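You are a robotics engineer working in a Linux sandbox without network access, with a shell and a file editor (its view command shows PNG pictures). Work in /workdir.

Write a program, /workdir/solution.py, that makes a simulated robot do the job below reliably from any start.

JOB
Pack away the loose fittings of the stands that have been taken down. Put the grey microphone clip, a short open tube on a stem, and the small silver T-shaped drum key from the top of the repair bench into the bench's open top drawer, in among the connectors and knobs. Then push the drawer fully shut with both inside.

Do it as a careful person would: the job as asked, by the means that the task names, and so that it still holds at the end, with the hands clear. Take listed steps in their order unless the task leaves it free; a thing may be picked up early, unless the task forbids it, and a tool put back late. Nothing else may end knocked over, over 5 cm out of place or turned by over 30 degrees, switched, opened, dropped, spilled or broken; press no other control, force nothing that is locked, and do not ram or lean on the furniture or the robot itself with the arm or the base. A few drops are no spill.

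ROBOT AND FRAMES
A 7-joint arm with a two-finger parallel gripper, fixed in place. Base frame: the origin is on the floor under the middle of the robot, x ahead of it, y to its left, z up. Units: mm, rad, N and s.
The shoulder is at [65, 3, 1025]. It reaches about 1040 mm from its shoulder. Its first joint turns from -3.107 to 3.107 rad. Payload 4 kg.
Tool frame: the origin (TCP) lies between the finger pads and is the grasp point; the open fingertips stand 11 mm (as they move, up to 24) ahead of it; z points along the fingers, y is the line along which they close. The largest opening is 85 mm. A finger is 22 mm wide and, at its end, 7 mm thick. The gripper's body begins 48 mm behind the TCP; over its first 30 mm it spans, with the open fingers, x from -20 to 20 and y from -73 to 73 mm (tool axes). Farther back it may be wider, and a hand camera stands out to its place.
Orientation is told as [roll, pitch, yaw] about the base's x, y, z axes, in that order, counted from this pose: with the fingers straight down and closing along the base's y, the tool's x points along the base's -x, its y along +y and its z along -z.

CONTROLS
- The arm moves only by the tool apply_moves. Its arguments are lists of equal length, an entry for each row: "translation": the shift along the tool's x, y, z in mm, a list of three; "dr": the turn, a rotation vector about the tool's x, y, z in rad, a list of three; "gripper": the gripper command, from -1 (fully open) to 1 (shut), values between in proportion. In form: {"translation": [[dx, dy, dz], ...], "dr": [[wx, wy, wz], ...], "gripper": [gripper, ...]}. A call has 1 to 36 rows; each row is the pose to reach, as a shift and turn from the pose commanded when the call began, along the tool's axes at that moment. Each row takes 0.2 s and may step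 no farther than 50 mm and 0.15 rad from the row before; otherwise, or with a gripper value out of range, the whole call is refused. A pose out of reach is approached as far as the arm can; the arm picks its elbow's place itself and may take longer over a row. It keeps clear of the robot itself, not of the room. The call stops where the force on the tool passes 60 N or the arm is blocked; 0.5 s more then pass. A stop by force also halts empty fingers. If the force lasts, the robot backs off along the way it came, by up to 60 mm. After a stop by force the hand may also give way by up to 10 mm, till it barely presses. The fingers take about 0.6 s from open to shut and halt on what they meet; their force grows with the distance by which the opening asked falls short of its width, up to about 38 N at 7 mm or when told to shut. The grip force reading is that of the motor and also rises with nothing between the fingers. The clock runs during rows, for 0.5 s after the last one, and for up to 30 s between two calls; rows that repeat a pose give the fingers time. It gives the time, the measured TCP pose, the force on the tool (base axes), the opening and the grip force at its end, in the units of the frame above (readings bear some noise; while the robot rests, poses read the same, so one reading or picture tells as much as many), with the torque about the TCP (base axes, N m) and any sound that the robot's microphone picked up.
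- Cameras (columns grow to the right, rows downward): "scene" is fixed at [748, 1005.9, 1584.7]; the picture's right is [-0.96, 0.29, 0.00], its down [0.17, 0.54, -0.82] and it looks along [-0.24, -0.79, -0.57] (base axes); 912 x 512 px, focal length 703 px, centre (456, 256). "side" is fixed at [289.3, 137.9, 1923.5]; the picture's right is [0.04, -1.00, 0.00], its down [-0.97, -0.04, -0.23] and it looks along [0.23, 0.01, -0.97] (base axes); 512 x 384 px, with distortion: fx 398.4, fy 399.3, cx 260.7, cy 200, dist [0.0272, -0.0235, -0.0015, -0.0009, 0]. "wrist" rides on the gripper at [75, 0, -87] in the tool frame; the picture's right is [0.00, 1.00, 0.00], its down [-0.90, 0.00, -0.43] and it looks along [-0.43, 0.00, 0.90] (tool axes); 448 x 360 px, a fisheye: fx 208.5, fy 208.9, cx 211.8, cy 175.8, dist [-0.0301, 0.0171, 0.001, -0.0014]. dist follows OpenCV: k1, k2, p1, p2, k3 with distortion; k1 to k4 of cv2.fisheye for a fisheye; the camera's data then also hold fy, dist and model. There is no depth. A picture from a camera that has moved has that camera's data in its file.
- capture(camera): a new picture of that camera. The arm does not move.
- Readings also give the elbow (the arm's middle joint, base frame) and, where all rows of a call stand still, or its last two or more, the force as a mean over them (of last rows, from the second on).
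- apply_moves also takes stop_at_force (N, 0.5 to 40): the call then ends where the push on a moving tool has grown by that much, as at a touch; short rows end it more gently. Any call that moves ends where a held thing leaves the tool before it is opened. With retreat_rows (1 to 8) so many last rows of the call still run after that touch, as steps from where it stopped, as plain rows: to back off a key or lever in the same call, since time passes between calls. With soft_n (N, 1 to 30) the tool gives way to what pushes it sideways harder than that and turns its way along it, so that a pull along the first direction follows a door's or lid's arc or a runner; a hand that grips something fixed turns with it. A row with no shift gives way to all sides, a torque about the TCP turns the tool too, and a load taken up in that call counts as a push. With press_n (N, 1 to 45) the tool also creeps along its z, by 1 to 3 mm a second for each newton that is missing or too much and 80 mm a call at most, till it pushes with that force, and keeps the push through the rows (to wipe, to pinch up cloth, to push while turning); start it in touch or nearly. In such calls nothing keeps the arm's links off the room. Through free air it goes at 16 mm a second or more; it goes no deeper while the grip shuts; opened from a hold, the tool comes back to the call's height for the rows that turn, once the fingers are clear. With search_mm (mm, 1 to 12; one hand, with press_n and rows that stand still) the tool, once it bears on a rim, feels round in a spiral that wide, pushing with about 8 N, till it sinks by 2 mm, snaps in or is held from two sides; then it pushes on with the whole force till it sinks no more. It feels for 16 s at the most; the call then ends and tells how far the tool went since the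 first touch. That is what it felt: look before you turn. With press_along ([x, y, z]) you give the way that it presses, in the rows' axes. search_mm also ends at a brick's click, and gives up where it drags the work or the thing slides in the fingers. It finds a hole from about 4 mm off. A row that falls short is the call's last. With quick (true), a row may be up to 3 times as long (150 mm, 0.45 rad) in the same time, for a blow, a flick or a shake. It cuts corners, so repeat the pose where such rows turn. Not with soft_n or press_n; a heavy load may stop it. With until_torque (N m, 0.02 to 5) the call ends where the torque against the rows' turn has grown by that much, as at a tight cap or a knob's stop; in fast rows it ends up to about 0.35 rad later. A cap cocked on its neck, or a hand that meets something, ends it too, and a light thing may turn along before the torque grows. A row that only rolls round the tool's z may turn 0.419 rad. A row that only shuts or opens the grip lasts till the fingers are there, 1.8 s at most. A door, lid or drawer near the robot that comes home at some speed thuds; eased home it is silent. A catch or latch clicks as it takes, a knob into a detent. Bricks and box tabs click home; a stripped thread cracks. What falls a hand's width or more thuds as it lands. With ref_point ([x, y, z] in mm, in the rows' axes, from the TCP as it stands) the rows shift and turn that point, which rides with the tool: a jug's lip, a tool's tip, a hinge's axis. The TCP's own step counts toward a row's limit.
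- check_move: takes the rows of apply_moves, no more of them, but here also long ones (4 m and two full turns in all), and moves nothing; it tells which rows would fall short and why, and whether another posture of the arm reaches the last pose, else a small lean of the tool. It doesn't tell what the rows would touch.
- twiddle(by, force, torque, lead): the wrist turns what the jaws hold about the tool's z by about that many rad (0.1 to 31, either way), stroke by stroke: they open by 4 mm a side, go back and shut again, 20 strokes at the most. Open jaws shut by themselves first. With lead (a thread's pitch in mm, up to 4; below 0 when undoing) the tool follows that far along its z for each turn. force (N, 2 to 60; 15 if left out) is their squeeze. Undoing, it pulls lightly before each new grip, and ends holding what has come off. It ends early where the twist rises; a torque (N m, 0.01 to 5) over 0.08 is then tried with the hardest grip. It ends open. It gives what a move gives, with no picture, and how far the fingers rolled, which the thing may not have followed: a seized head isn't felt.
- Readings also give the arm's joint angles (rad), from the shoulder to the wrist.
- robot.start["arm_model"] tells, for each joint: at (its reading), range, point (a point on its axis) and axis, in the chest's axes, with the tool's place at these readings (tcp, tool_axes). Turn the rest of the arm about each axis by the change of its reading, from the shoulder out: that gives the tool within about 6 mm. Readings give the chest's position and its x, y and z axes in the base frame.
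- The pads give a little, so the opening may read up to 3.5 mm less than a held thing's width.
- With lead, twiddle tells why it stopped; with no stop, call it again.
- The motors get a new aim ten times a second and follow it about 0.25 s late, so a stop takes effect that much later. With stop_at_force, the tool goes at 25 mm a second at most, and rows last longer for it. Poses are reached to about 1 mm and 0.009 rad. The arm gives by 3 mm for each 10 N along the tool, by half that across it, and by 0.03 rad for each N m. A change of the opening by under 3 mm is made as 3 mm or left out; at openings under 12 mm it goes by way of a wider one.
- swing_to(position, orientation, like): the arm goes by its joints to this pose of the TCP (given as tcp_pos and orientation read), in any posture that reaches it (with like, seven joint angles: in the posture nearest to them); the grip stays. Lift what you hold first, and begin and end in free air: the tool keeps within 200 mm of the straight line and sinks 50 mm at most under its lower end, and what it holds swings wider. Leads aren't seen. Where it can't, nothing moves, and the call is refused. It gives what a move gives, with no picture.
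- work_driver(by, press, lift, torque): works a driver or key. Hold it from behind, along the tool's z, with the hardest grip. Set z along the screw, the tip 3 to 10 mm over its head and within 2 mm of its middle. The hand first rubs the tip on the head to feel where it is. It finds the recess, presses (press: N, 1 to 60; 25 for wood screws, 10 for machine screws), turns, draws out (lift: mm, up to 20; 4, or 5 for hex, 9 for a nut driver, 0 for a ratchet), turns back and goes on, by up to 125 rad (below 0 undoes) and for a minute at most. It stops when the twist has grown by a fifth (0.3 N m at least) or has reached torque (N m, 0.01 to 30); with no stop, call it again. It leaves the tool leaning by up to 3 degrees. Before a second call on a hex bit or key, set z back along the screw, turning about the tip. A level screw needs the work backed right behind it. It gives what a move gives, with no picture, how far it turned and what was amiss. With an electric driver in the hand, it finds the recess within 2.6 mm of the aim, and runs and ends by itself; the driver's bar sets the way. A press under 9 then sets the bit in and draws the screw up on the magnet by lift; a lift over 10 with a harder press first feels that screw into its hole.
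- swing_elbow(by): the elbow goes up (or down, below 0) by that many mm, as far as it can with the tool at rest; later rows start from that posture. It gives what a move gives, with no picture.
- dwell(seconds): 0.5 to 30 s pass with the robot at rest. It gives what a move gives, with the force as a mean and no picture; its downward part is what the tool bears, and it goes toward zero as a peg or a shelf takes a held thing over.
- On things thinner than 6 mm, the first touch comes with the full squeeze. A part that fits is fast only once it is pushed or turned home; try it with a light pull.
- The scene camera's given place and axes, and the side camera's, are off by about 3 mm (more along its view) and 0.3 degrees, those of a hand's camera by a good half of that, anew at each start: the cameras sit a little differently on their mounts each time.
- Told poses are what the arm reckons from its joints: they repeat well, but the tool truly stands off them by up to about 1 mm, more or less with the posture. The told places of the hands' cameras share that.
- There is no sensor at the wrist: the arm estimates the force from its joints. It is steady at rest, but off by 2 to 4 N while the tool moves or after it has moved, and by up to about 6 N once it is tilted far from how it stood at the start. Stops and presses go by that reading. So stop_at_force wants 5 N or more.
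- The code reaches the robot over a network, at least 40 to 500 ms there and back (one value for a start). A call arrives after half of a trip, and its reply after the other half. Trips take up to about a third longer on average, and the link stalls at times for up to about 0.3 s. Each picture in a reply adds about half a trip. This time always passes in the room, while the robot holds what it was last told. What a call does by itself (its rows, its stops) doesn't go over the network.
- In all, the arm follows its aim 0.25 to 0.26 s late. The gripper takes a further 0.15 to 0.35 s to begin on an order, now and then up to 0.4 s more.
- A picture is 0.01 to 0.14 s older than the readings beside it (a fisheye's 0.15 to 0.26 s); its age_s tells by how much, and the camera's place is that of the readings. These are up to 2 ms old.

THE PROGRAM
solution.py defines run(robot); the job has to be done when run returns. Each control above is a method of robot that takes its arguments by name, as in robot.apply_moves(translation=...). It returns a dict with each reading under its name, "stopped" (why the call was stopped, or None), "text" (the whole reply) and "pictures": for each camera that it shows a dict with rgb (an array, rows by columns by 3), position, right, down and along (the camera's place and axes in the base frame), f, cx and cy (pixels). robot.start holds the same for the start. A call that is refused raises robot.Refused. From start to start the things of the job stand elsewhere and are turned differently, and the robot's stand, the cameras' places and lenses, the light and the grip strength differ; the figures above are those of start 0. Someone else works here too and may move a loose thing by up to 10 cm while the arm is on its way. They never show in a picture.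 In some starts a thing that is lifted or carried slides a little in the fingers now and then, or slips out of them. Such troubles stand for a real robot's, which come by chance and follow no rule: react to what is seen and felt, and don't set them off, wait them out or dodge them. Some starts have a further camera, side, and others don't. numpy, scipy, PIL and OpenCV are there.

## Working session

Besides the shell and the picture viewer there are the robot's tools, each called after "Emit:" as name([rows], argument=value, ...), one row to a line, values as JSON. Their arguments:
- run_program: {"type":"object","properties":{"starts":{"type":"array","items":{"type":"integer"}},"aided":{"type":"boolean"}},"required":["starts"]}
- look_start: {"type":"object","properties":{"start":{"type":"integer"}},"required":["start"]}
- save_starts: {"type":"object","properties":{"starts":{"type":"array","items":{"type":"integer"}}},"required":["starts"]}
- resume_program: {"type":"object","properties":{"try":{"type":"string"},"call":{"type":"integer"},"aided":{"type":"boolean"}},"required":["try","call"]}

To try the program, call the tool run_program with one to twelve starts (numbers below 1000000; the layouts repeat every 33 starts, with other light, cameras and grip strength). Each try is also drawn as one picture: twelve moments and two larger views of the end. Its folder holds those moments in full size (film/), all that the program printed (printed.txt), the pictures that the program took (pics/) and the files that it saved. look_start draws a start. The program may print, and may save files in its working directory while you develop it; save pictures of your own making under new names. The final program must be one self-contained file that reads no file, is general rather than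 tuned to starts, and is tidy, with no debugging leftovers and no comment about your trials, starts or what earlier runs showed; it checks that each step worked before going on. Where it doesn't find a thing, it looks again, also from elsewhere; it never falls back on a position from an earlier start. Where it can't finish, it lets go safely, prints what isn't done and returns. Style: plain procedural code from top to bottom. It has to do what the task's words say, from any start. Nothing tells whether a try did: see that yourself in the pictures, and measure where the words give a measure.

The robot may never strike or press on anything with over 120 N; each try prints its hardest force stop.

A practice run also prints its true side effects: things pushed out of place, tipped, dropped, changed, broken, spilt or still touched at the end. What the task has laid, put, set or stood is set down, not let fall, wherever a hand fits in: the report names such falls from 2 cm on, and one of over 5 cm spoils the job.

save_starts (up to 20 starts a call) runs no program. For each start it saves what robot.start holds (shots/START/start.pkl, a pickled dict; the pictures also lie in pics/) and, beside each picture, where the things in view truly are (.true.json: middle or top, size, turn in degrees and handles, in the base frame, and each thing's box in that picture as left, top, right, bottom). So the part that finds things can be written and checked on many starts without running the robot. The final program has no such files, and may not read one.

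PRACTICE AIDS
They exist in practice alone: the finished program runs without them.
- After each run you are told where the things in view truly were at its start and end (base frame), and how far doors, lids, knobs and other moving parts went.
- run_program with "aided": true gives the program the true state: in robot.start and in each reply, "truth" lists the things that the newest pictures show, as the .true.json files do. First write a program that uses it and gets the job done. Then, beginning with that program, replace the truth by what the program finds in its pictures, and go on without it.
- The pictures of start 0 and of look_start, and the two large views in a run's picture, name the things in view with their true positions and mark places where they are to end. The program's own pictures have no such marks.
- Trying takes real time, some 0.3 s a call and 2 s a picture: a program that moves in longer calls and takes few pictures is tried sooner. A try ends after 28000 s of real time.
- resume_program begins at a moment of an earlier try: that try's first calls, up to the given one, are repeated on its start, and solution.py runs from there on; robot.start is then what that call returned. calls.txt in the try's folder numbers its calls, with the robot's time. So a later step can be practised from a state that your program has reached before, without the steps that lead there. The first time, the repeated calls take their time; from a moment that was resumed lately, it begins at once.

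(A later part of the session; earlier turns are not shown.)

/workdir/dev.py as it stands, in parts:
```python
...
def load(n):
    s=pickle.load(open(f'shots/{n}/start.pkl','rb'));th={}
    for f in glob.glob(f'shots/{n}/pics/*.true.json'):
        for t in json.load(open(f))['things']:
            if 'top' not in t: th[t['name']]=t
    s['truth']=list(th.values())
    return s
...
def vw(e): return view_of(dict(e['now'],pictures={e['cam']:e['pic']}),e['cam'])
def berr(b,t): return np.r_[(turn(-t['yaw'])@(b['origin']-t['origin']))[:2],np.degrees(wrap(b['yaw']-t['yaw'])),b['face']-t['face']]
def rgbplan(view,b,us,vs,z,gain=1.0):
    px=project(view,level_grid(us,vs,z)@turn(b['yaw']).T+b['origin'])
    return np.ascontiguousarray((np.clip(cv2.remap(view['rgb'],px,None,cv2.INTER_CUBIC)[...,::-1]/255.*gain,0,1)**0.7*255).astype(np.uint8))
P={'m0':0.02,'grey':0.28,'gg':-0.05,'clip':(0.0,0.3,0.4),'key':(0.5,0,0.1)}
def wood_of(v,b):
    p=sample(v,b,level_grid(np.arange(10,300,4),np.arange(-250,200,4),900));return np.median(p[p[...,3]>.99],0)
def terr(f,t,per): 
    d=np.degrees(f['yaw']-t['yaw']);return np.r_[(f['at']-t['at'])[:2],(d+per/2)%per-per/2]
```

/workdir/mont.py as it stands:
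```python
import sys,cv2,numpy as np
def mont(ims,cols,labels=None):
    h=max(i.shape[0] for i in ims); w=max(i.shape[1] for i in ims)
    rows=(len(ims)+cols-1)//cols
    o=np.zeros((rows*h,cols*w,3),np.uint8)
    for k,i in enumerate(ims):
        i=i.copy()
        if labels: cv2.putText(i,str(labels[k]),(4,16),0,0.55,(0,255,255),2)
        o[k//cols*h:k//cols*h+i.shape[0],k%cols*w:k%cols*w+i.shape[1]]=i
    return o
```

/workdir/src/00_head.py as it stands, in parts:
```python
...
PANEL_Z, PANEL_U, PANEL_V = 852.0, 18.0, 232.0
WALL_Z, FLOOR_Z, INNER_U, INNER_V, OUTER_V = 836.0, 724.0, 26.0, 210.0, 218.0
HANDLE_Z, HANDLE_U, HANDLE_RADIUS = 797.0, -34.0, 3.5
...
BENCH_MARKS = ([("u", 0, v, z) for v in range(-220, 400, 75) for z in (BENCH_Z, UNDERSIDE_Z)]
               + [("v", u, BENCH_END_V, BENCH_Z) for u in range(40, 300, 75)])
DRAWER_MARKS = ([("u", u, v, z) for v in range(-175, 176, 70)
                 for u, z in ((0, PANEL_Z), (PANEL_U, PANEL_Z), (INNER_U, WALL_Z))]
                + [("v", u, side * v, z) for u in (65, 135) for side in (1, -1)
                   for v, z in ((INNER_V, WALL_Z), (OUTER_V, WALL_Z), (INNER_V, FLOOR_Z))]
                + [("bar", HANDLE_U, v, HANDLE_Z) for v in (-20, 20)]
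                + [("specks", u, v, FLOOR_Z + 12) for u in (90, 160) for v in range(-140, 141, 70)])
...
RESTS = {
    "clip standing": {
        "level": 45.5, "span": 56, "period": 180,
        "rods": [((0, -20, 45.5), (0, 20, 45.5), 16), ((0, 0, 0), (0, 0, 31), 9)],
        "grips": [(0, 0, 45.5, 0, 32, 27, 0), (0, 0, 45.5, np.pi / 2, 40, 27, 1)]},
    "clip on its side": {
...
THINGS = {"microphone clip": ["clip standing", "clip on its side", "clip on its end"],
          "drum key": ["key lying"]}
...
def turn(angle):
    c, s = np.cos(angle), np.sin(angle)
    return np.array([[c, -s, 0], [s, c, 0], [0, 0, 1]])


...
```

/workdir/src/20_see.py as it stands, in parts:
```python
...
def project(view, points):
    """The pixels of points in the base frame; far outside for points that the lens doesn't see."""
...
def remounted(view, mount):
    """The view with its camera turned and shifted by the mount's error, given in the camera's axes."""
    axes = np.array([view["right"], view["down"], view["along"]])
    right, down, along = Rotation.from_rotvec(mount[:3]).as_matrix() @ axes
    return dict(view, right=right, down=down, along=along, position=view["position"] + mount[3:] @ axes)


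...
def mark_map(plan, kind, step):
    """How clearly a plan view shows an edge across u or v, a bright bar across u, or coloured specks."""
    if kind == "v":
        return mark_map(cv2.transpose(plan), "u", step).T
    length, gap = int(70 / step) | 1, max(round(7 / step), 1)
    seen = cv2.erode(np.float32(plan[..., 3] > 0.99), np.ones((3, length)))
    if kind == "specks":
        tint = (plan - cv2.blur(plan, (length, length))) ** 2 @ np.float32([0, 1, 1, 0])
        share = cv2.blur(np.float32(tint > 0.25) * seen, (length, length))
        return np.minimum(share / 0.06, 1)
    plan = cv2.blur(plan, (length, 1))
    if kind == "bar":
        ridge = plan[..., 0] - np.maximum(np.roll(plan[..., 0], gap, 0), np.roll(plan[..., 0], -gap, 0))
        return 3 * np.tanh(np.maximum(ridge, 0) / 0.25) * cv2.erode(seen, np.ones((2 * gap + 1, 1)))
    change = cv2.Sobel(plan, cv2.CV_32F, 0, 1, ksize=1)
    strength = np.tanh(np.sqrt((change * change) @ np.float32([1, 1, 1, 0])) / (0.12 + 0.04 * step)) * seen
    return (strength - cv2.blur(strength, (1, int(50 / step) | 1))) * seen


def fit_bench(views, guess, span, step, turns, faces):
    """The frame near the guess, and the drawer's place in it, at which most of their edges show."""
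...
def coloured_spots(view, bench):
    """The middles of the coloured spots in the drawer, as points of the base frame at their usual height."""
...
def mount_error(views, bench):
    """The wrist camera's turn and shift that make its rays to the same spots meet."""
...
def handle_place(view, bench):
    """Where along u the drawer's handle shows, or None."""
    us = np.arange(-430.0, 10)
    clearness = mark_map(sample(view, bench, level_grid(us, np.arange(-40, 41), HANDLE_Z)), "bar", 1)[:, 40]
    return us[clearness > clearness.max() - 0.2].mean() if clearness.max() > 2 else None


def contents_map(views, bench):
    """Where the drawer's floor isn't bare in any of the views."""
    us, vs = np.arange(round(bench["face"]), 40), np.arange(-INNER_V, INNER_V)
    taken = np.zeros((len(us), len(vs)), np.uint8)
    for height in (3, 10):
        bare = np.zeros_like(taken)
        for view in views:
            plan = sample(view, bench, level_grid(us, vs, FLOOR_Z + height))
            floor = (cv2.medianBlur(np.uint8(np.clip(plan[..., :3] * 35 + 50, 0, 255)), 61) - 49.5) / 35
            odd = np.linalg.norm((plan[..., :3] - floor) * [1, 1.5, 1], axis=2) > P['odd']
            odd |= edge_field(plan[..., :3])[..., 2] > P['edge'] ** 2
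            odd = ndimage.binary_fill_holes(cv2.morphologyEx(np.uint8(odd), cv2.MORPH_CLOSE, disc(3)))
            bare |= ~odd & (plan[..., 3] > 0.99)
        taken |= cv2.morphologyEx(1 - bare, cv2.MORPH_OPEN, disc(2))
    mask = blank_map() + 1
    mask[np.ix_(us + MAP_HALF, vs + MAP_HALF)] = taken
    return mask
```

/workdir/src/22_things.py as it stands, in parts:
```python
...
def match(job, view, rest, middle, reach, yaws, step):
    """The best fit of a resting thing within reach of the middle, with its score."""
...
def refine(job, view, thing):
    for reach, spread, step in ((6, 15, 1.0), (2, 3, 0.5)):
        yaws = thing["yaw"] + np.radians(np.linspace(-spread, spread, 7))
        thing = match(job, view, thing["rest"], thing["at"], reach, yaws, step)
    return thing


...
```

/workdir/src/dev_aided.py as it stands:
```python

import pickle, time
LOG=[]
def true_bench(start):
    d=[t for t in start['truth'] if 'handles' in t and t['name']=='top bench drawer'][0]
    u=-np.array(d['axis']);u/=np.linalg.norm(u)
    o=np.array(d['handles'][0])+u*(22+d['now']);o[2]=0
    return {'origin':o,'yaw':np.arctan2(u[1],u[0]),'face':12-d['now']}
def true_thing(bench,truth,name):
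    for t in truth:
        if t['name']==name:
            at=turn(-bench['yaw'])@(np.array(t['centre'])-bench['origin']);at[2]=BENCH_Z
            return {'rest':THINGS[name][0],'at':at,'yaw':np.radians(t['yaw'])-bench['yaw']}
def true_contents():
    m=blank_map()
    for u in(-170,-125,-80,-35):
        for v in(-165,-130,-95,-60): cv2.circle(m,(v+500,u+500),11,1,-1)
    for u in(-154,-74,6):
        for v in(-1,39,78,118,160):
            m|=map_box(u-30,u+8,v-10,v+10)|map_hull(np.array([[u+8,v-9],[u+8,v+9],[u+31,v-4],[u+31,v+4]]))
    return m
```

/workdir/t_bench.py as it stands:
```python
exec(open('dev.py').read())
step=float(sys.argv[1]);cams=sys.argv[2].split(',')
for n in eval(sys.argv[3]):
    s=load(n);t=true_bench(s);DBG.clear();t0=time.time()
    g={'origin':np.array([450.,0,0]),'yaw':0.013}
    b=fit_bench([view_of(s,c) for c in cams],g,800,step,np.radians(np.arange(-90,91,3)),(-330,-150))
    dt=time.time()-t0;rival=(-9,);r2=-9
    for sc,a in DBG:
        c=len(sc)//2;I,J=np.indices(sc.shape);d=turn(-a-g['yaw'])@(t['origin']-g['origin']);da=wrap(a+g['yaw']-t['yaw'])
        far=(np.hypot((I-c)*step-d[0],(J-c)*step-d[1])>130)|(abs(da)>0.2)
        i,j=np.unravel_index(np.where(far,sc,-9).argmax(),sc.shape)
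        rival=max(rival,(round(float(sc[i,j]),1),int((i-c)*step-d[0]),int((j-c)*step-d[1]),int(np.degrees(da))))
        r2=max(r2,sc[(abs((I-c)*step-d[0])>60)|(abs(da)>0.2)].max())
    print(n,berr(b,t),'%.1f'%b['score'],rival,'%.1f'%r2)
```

Emit:
run_program(starts=[3315,4307,7271], aided=true)

```text
start 3315: the program ran to its end; ended at 40 s after 20 calls; force stops 0; side effects: none; picture: runs/009_start3315/film.png
truly, at the start (base frame, mm): microphone clip middle [566.0, 554.0, 931.0], turned 85.0 degrees; top bench drawer top [350.0, 580.0, 724.0], turned -90.0 degrees; drum key middle [394.0, 451.0, 905.0], turned 150.0 degrees; top bench drawer middle [283.0, 580.0, 758.0], slid to 250.0 (shut 0.0, open 400.0); spare knob middle [150.0, 415.0, 732.0], turned 125.0 degrees; spare knob middle [150.0, 450.0, 732.0], turned -113.0 degrees
truly, at the end (base frame, mm): microphone clip middle [566.0, 554.0, 931.0], turned 85.0 degrees; top bench drawer top [350.0, 580.0, 724.0], turned -90.0 degrees; drum key middle [394.0, 451.0, 905.0], turned 150.0 degrees; top bench drawer middle [283.0, 580.0, 758.0], slid to 250.0 (shut 0.0, open 400.0); ceramic fuse middle [446.0, 502.0, 903.0], turned -89.0 degrees; ceramic fuse middle [435.0, 534.0, 903.0], turned -79.0 degrees; ceramic fuse middle [445.0, 555.0, 903.0], turned 76.0 degrees; bench rag middle [519.0, 419.0, 902.0], its own corners [[473.0, 367.0, 901.0], [477.0, 365.0, 902.0], [478.0, 368.0, 903.0], [474.0, 369.0, 905.0]], 27% lying open; ceramic fuse middle [436.0, 589.0, 903.0], turned 90.0 degrees; fuse checker middle [490.0, 680.0, 914.0], turned -90.0 degrees; fuse checker power button middle [458.0, 700.0, 927.0], slid to -0.0 (shut 0.0, open 2.0); label printer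 print button middle [680.0, 465.0, 973.0], slid to -0.0 (shut 0.0, open 2.0); spare knob middle [285.0, 450.0, 732.0], turned 166.0 degrees; spare knob middle [285.0, 415.0, 732.0], turned 32.0 degrees; spare knob middle [285.0, 485.0, 732.0], turned -133.0 degrees; label printer power button middle [680.0, 540.0, 973.0], slid to -0.0 (shut 0.0, open 2.0)
truly, parts that move: top bench drawer slides from 0 (shut) to 400 (open) mm: 250 at the start, 250 to 250 on the way, 250 at the end; fuse checker power button slides from 0 (shut) to 2 (open) mm: -0 at the start, -0 to -0 on the way, -0 at the end; label printer power button slides from 0 (shut) to 2 (open) mm: -0 at the start, -0 to -0 on the way, -0 at the end; label printer print button slides from 0 (shut) to 2 (open) mm: -0 at the start, -0 to -0 on the way, -0 at the end; label printer lid turns from 0 (shut) to 100 (open) degrees: -0 at the start, -0 to -0 on the way, -0 at the end; valve tester power switch turns from 0 (shut) to 24 (open) degrees: -0 at the start, -0 to -0 on the way, -0 at the end
90 5 True [-0.1  0.9 -0.6 -0.   0. ] 0 30 True [ 0.   0.  -0.2  0.  -0. ] -90 -20 True [-0.3 -0.4  0.5  0.  -0. ]

start 4307: the program ran to its end; ended at 43 s after 20 calls; force stops 0; side effects: none; picture: runs/009_start4307/film.png
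truly, at the start (base frame, mm): microphone clip middle [732.0, 131.0, 931.0], turned -106.0 degrees; top bench drawer top [650.0, 330.0, 724.0], turned -90.0 degrees; drum key middle [643.0, 311.0, 905.0], turned -16.0 degrees; top bench drawer middle [583.0, 330.0, 758.0], slid to 250.0 (shut 0.0, open 400.0); cable connector middle [466.0, 368.0, 733.0], turned 6.0 degrees; cable connector middle [466.0, 328.0, 733.0], turned 6.0 degrees; cable connector middle [466.0, 408.0, 733.0], turned 7.0 degrees; spare knob middle [450.0, 270.0, 732.0], turned 102.0 degrees; cable connector middle [466.0, 452.0, 733.0], turned -4.0 degrees; spare knob middle [450.0, 235.0, 732.0], turned 35.0 degrees; cable connector middle [466.0, 488.0, 733.0], turned 7.0 degrees
truly, at the end (base frame, mm): microphone clip middle [732.0, 131.0, 931.0], turned -106.0 degrees; top bench drawer top [650.0, 330.0, 724.0], turned -90.0 degrees; drum key middle [643.0, 311.0, 905.0], turned -16.0 degrees; top bench drawer middle [583.0, 330.0, 758.0], slid to 250.0 (shut 0.0, open 400.0); ceramic fuse middle [735.0, 284.0, 903.0], turned -79.0 degrees; ceramic fuse middle [736.0, 339.0, 903.0], turned 90.0 degrees; ceramic fuse middle [745.0, 305.0, 903.0], turned 76.0 degrees; ceramic fuse middle [746.0, 252.0, 903.0], turned -89.0 degrees; fuse checker power button middle [758.0, 450.0, 927.0], slid to -0.0 (shut 0.0, open 2.0); fuse checker middle [790.0, 430.0, 914.0], turned -90.0 degrees; bench rag middle [819.0, 169.0, 902.0], its own corners [[773.0, 117.0, 901.0], [777.0, 115.0, 902.0], [778.0, 118.0, 903.0], [774.0, 119.0, 905.0]], 27% lying open; cable connector middle [626.0, 328.0, 733.0], turned 7.0 degrees; pliers middle [682.0, 550.0, 908.0], turned -100.0 degrees; cable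 connector middle [626.0, 372.0, 733.0], turned -5.0 degrees; spare knob middle [585.0, 270.0, 732.0], turned -153.0 degrees; cable connector middle [626.0, 407.0, 733.0], turned 1.0 degrees
truly, parts that move: top bench drawer slides from 0 (shut) to 400 (open) mm: 250 at the start, 250 to 250 on the way, 250 at the end; fuse checker power button slides from 0 (shut) to 2 (open) mm: -0 at the start, -0 to -0 on the way, -0 at the end; label printer print button slides from 0 (shut) to 2 (open) mm: -0 at the start, -0 to -0 on the way, -0 at the end; label printer power button slides from 0 (shut) to 2 (open) mm: -0 at the start, -0 to -0 on the way, -0 at the end
90 5 True [ 0.7  1.2 -0.5 -0.   0. ] 0 30 True [ 0.6 -0.8 -0.4 -0.   0. ] -90 0 True [ 0.1 -0.1  0.4  0.  -0. ]

start 7271: the program ran to its end; ended at 45 s after 20 calls; force stops 0; side effects: none; picture: runs/009_start7271/film.png
truly, at the start (base frame, mm): microphone clip middle [652.0, 110.0, 931.0], turned 18.0 degrees; top bench drawer top [650.0, 230.0, 724.0], turned -90.0 degrees; drum key middle [644.0, 278.0, 905.0], turned 23.0 degrees; top bench drawer middle [583.0, 230.0, 758.0], slid to 250.0 (shut 0.0, open 400.0); ceramic fuse middle [735.0, 184.0, 903.0], turned -79.0 degrees; ceramic fuse middle [746.0, 152.0, 903.0], turned -89.0 degrees; ceramic fuse middle [736.0, 239.0, 903.0], turned 90.0 degrees; ceramic fuse middle [745.0, 205.0, 903.0], turned 76.0 degrees; spare knob middle [450.0, 170.0, 732.0], turned 102.0 degrees; spare knob middle [450.0, 135.0, 732.0], turned 35.0 degrees; spare knob middle [450.0, 100.0, 732.0], turned -113.0 degrees; spare knob middle [495.0, 170.0, 732.0], turned -159.0 degrees; cable connector middle [466.0, 228.0, 733.0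], turned 6.0 degrees; spare knob middle [495.0, 135.0, 732.0], turned 179.0 degrees
truly, at the end (base frame, mm): microphone clip middle [658.0, 16.0, 931.0], turned 15.0 degrees; top bench drawer top [650.0, 230.0, 724.0], turned -90.0 degrees; drum key middle [644.0, 278.0, 905.0], turned 23.0 degrees; top bench drawer middle [583.0, 230.0, 758.0], slid to 250.0 (shut 0.0, open 400.0); ceramic fuse middle [736.0, 239.0, 903.0], turned 90.0 degrees; fuse checker power button middle [758.0, 350.0, 927.0], slid to -0.0 (shut 0.0, open 2.0); ceramic fuse middle [745.0, 205.0, 903.0], turned 76.0 degrees; ceramic fuse middle [735.0, 184.0, 903.0], turned -79.0 degrees; fuse checker middle [790.0, 330.0, 914.0], turned -90.0 degrees; ceramic fuse middle [746.0, 152.0, 903.0], turned -89.0 degrees; pliers middle [682.0, 450.0, 908.0], turned -100.0 degrees; cable connector middle [626.0, 272.0, 733.0], turned -5.0 degrees; cable connector middle [626.0, 307.0, 733.0], turned 1.0 degrees; cable connector middle [626.0, 228.0, 733.0], turned 7.0 degrees; cable connector middle [626.0, 353.0, 733.0], turned -4.0 degrees; cable connector middle [546.0, 273.0, 733.0], turned -3.0 degrees
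truly, parts that move: top bench drawer slides from 0 (shut) to 400 (open) mm: 250 at the start, 250 to 250 on the way, 250 at the end; fuse checker power button slides from 0 (shut) to 2 (open) mm: -0 at the start, -0 to -0 on the way, -0 at the end
90 5 True [ 0.3  0.9 -0.8 -0.   0. ] 0 30 True [-0.2 -0.8  0.3 -0.  -0. ] -90 0 True [ 0.   0.4 -0.4  0.   0. ]
```

```bash
cd /workdir && sed -i "s/^P={/P={'odd':0.2,'edge':0.05,/" dev.py && cat > t_map.py <<'E'
exec(open('dev.py').read())
ims=[]
for r in sorted(glob.glob('runs/009*/log.pkl')):
    L=pickle.load(open(r,'rb'));t=L[0]['bench'];V=[vw(e) for e in L[:4]];t0=time.time()
    m=mount_error(V,t);print(r[5:19],[len(coloured_spots(v,t)) for v in V],'rot',np.degrees(m[:3]).round(2).tolist(),m[3:],'%.1fs'%(time.time()-t0))
    W=[remounted(v,m) for v in V]
    g={'origin':t['origin']+[7,-9,0],'yaw':t['yaw']+.02}
    b=fit_bench(W,g,24,2,np.radians(np.arange(-3,3.1,.5)),(-280,-200));print('  bench',berr(b,t),b['score'],[handle_place(v,t) for v in W])
    job={'bench':t,'wood':wood_of(V[0],t)}
    for name in THINGS:
        rest=THINGS[name][0];per=RESTS[rest]['period'];line='  '+name[-4:]
        for e in L:
            th=true_thing(t,e['truth'] or [],name)
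            if th and e['tag'] in('survey','standoff '+name):
                for mm in (0*m,m):
                    v=remounted(vw(e),mm);f=refine(job,v,match(job,v,rest,th['at']+[3,-2,0],20,np.radians(np.arange(0,per,15)),1.5));line+=' %s'%terr(f,th,per)
                line+=' %.2f |'%f['score']
        print(line)
    t0=time.time();c=contents_map(W[1:],t);print('  map %.1fs'%(time.time()-t0))
    us=np.arange(39,-238,-1);vs=np.arange(209,-211,-1)
    for v in W[1:]: ims.append(rgbplan(v,t,us,vs,734,1.2))
    a=c[np.ix_(us+500,vs+500)];b=true_contents()[np.ix_(us+500,vs+500)]
    ims.append(np.dstack([a*200,a*200,b*200]).astype(np.uint8))
cv2.imwrite('v/a.png',mont(ims,4))
E
timeout 500 python3 -u t_map.py | sed 's/  */ /g'
```

```text
009_start3315/ [5, 16, 16, 15] rot [0.18, -0.34, 0.01] [ 0.4 -0.4 1.1] 0.1s
 bench [ 1. -5.1 0.6 -2. ] 54.03058 [None, np.float64(-241.0), np.float64(-223.0), np.float64(-250.5)]
 clip [3. 3. 4.] [1. 0.5 4. ] 0.67 | [0.5 1. 0. ] [ 0. -0.5 1. ] 0.72 |
 key [ 2. 1. -3.] [ 1. -1. -3.] 0.55 | [ 1. 1. -1.] [ 0. -0.5 1. ] 0.59 |Traceback (most recent call last):
  File "/workdir/t_map.py", line 19, in <module>
    t0=time.time();c=contents_map(W[1:],t);print('  map %.1fs'%(time.time()-t0))
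                     ~~~~~~~~~~~~^^^^^^^^^
  File "src/20_see.py", line 176, in contents_map
    mask[np.ix_(us + MAP_HALF, vs + MAP_HALF)] = taken
    ~~~~^^^^^^^^^^^^^^^^^^^^^^^^^^^^^^^^^^^^^^
IndexError: arrays used as indices must be of integer (or boolean) type
```

View /workdir/v/a.png

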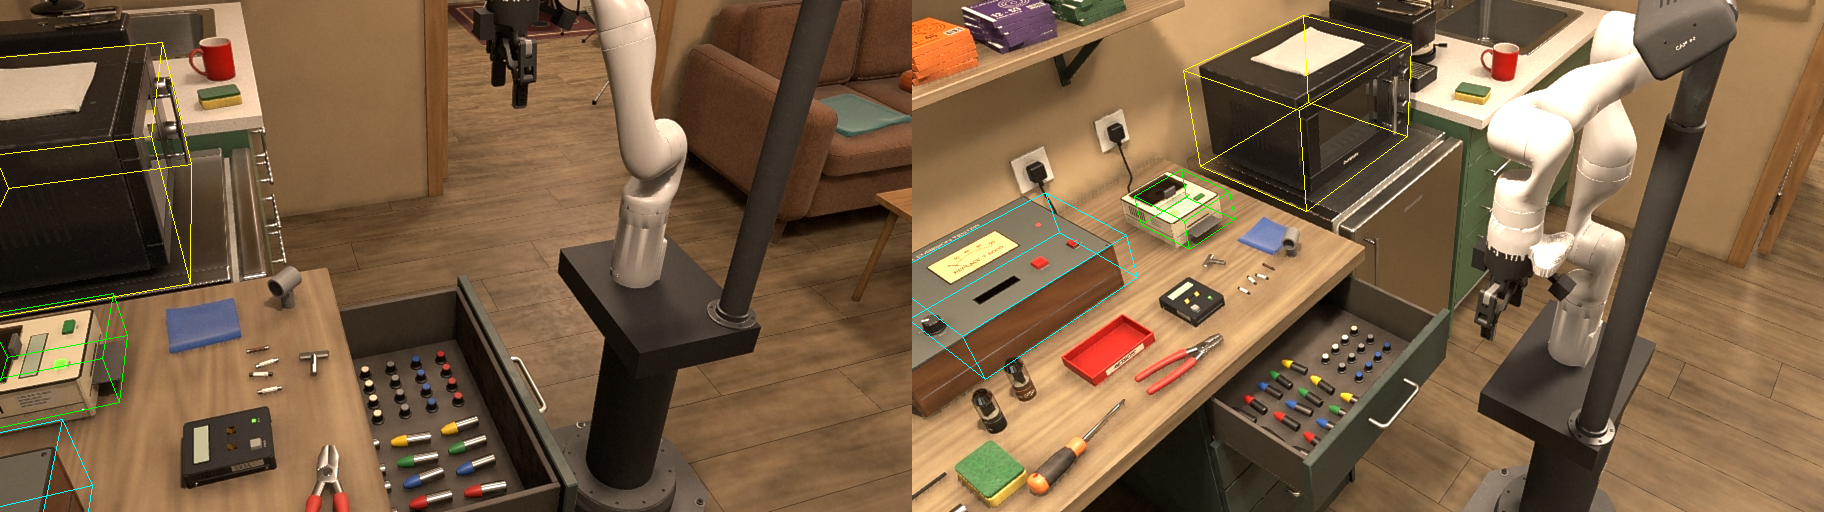

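```bash
cd /workdir && sed -i 's/us, vs = np.arange(round(bench\["face"\]), 40), np.arange(-INNER_V, INNER_V)/us, vs = np.arange(round(bench["face"]), 40), np.arange(-INNER_V, INNER_V, dtype=int)/' src/20_see.py; timeout 500 python3 -u t_map.py | sed 's/  */ /g; s/np.float64//g'
```

```text
009_start3315/ [5, 16, 16, 15] rot [0.18, -0.34, 0.01] [ 0.4 -0.4 1.1] 0.1s
 bench [ 1. -5.1 0.6 -2. ] 54.03058 [None, (-241.0), (-223.0), (-250.5)]
 clip [3. 3. 4.] [1. 0.5 4. ] 0.67 | [0.5 1. 0. ] [ 0. -0.5 1. ] 0.72 |
 key [ 2. 1. -3.] [ 1. -1. -3.] 0.55 | [ 1. 1. -1.] [ 0. -0.5 1. ] 0.59 |
 map 0.2s
009_start4307/ [6, 16, 16, 16] rot [0.2, 0.05, 0.05] [-0. 1.1 0.7] 0.1s
 bench [ 1. -5. 0.1 30. ] 65.05318 [None, (-240.5), (-221.5), (-241.5)]
 clip [ 2.5 -1.5 -1. ] [ 0.5 -0.5 -2. ] 0.53 | [ 1. -0.5 0. ] [-0.5 0. -1. ] 0.56 |
 key [ 1. -0.5 3. ] [-1. -0.5 3. ] 0.35 | [-2. 1.5 -1. ] [ 0. 0.5 -1. ] 0.32 |
 map 0.2s
009_start7271/ [6, 16, 16, 16] rot [0.19, -0.27, 0.17] [ 1.5 -0.1 -0.5] 0.1s
 bench [ 0.9 -3.1 0.6 36. ] 65.15796 [None, (-237.5), (-220.0), (-238.5)]
 clip [1.5 1.5 1. ] [ 1. -1. 1.] 0.67 | [-2. 1. -2.] [ 0.5 1. -2. ] 0.44 |
 key [ 0. 2.5 -2. ] [-1. -0.5 -2. ] 0.47 | [0.5 1.5 0. ] [ 1. -1. 2.] 0.27 |
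 map 0.2s
```

View /workdir/v/a.png

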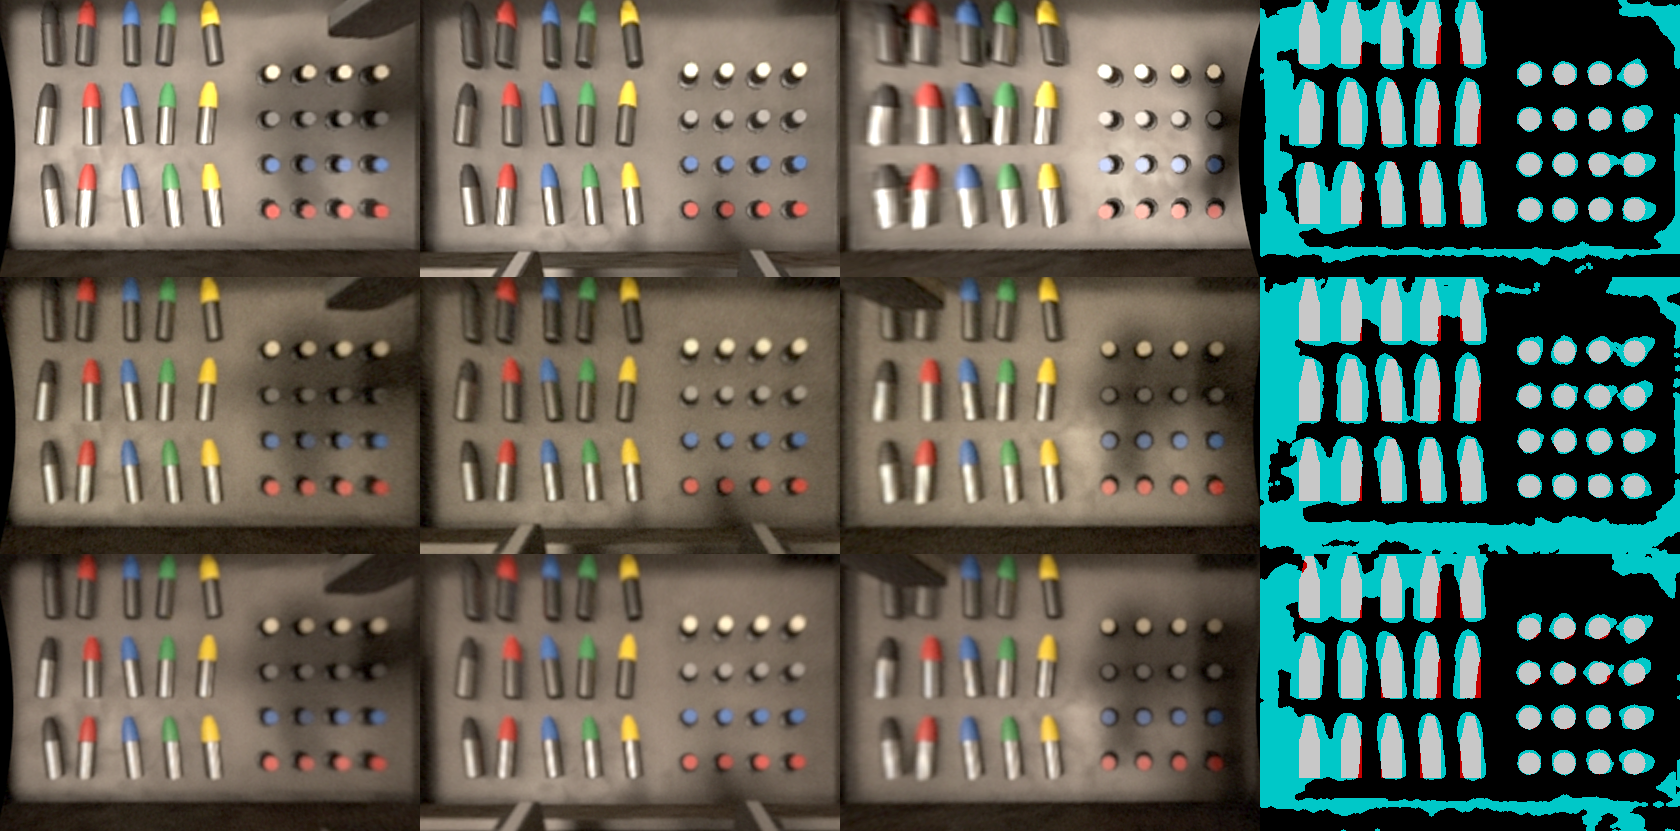

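```bash
cd /workdir && cat > t_e.py <<'E'
exec(open('dev.py').read())
ims=[]
for r in sorted(glob.glob('runs/009*/log.pkl'))[1:2]:
    L=pickle.load(open(r,'rb'));t=L[0]['bench'];V=[vw(e) for e in L[:4]];m=mount_error(V,t);W=[remounted(v,m) for v in V]
    for v in W[1:]:
        im=cv2.resize((np.clip(v['rgb'][...,::-1]/255.*1.3,0,1)**.6*255).astype(np.uint8),None,fx=1.4,fy=1.4,interpolation=cv2.INTER_CUBIC)
        for marks,f in((BENCH_MARKS,0),(DRAWER_MARKS,t['face'])):
            for k,u,w,z in marks:
                if k=='specks': continue
                pts=np.array([[u+f+(d if k=='v' else 0),w+(0 if k=='v' else d),z] for d in(-20,0,20)])
                for x,y in project(v,pts@turn(t['yaw']).T+t['origin']): cv2.circle(im,(int(((x+.5)*1.4-.5)*16),int(((y+.5)*1.4-.5)*16)),16,(0,255,0),-1,cv2.LINE_AA,4)
        ims.append(im)
cv2.imwrite('v/a.png',mont(ims,3))
E
python3 t_e.py
```

```text
(no output)
```

View /workdir/v/a.png

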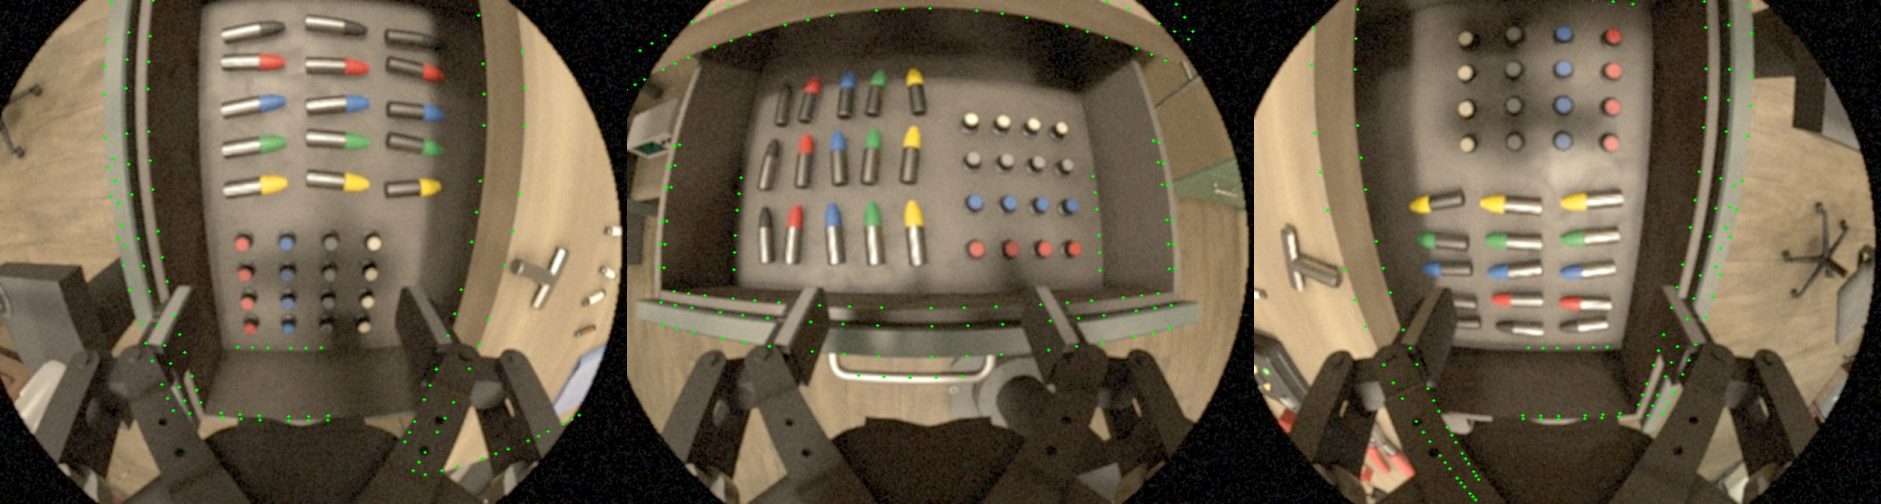

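```bash
cd /workdir && python3 - <<'E'
s=open('src/00_head.py').read()
s=s.replace("for u, z in ((0, PANEL_Z), (PANEL_U, PANEL_Z), (INNER_U, WALL_Z))]","for u, z in ((0, PANEL_Z), (PANEL_U, PANEL_Z), (INNER_U, WALL_Z), (INNER_U + 2, FLOOR_Z))]")
open('src/00_head.py','w').write(s)
s=open('src/20_see.py').read()
s=s.replace('''        ridge = plan[..., 0] - np.maximum(np.roll(plan[..., 0], gap, 0), np.roll(plan[..., 0], -gap, 0))
        return 3 * np.tanh(np.maximum(ridge, 0) / 0.25) * cv2.erode(seen, np.ones((2 * gap + 1, 1)))''','''        light = plan[..., 0]
        ridge = light - np.max([np.roll(light, shift * gap, 0) for shift in (-2, -1, 1, 2)], axis=0)
        return 3 * np.tanh(np.maximum(ridge, 0) / 0.25) * seen''')
s=s.replace("(strength - cv2.blur(strength, (1, int(50 / step) | 1))) * seen","(strength - cv2.blur(strength, (1, int(P['sur'] / step) | 1))) * seen")
s=s.replace("length, gap = int(70 / step) | 1,","length, gap = int(P['len'] / step) | 1,")
open('src/20_see.py','w').write(s)
E
sed -i "s/^P={/P={'sur':50,'len':70,/" dev.py
cat > t_fine.py <<'E'
exec(open('dev.py').read())
rng=np.random.default_rng(0)
for sur,ln in eval(sys.argv[1]):
  P['sur']=sur;P['len']=ln;print(sur,ln)
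  for r in sorted(glob.glob('runs/009*/log.pkl')):
    L=pickle.load(open(r,'rb'));t=L[0]['bench'];V=[vw(e) for e in L[:4]];m=mount_error(V,t);W=[remounted(v,m) for v in V]
    g={'origin':t['origin']+[7,-9,0],'yaw':t['yaw']+.02}
    b=fit_bench(W,g,16,2,np.radians(np.arange(-2,2.1,.5)),(-290,-190))
    rv=fit_bench(W,t,4,2,[0.],(-226,-190))['score'],fit_bench(W,t,4,2,[0.],(-290,-250))['score']
    print(' ',berr(b,t),'%.0f %.0f %.0f'%(b['score'],*rv),[None if h is None else round(h) for h in (handle_place(v,t) for v in W)])
E
timeout 560 python3 -u t_fine.py '[(50,70),(120,70)]' > a.txt & timeout 560 python3 -u t_fine.py '[(50,50),(120,50)]' > b.txt; wait; cat a.txt b.txt
```

```text
50 70
  [ 0.9 -3.1  0.6 -4. ] 62 53 49 [None, -241, None, -250]
  [ 1.  -5.   0.1 -2. ] 68 66 56 [None, -240, None, -242]
  [ 0.9 -1.1  0.6 -2. ] 67 65 57 [None, -238, None, -238]
120 70
  [ 0.9 -3.1  0.6 -4. ] 67 55 54 [None, -241, None, -250]
  [ 1.  -5.   0.1 -2. ] 75 69 60 [None, -240, None, -242]
  [ 0.9 -1.1  0.6 -2. ] 73 68 61 [None, -238, None, -238]
50 50
  [-1.1 -3.1  0.6 -2. ] 68 58 44 [None, -241, -222, -250]
  [ 1.  -5.   0.1 -2. ] 69 67 49 [None, -240, None, -242]
  [ 1.  -1.   0.1  0. ] 70 69 49 [None, -238, None, -238]
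120 50
  [-1.1 -3.1  0.6 -2. ] 74 60 44 [None, -241, -222, -250]
  [ 1.  -5.   0.1 -2. ] 75 69 50 [None, -240, None, -242]
  [-1.  -1.   0.1  2. ] 77 72 51 [None, -238, None, -238]
```

```bash
cd /workdir && python3 - <<'E'
s=open('src/00_head.py').read()
s=s.replace('''                + [("bar", HANDLE_U''','''                + [("green", PANEL_U / 2, v, PANEL_Z) for v in range(-175, 176, 70)]
                + [("bar", HANDLE_U''')
open('src/00_head.py','w').write(s)
s=open('src/20_see.py').read()
s=s.replace('''    if kind == "bar":''','''    if kind == "green":
        green = cv2.blur(plan[..., 2] - plan[..., 1], (1, gap | 1))
        return np.tanh((green - np.roll(green, -round(20 / step), 0)) / 0.25) * seen * np.roll(seen, -round(20 / step), 0)
    if kind == "bar":''')
open('src/20_see.py','w').write(s)
E
sed -i "s/'sur':50/'sur':120/" dev.py
timeout 560 python3 -u t_fine.py '[(120,70)]' > a.txt & timeout 560 python3 -u t_bench.py 8 scene,wrist '[6,29,14,403,605,1211,1312,1918,15,30,9,1110,1716,25]' > b.txt; wait; cat a.txt; sed 's/  */ /g' b.txt | paste - -
```

```text
120 70
  [ 1.  -5.1  0.6 -2. ] 69 56 51 [None, -241, None, -250]
  [ 1.  -5.   0.1 -2. ] 77 69 57 [None, -240, None, -242]
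  [ 1.  -1.   0.1  0. ] 76 68 58 [None, -238, None, -238]
6 [ 1.2 -11. 0.7 -2. ] 53.3 (35.9, 1, 141, 0) 38.5	29 [ 3.3 -7. 0.7 -2. ] 49.9 (30.2, 9, -137, -2) 45.2
14 [ 3. 4.3 0.7 -2. ] 52.4 (41.8, 3, 140, 0) 44.1	403 [11.8 -8.3 0.7 -2. ] 42.7 (32.7, 11, 143, 0) 38.1
605 [ 3.1 -3.7 0.7 -2. ] 53.1 (39.9, 3, 140, 0) 42.9	1211 [-9. -4.2 -2.3 6. ] 41.6 (30.8, 3, 148, 0) 35.6
1312 [ 10.3 2.4 0.7 -10. ] 44.8 (31.2, -26, -21, -89) 40.7	1918 [-5.7 2.2 0.7 6. ] 44.0 (28.0, -5, 130, 0) 40.6
15 [-5.5 -5.7 0.7 6. ] 47.6 (27.1, -5, -141, 0) 44.3	30 [-5.6 -5.8 0.7 -2. ] 45.3 (34.6, 2, 138, 0) 38.8
9 [-5.6 -5.8 0.7 -2. ] 48.8 (30.5, -5, 146, 0) 41.4	1110 [-4.2 -8.5 0.7 6. ] 46.2 (32.5, -4, -160, 0) 35.5
1716 [-7.6 -5.2 0.7 6. ] 47.8 (31.7, -7, -133, 0) 40.6	25 [ 2.4 -5.7 0.7 -2. ] 43.6 (26.3, 2, 138, 0) 34.7
```

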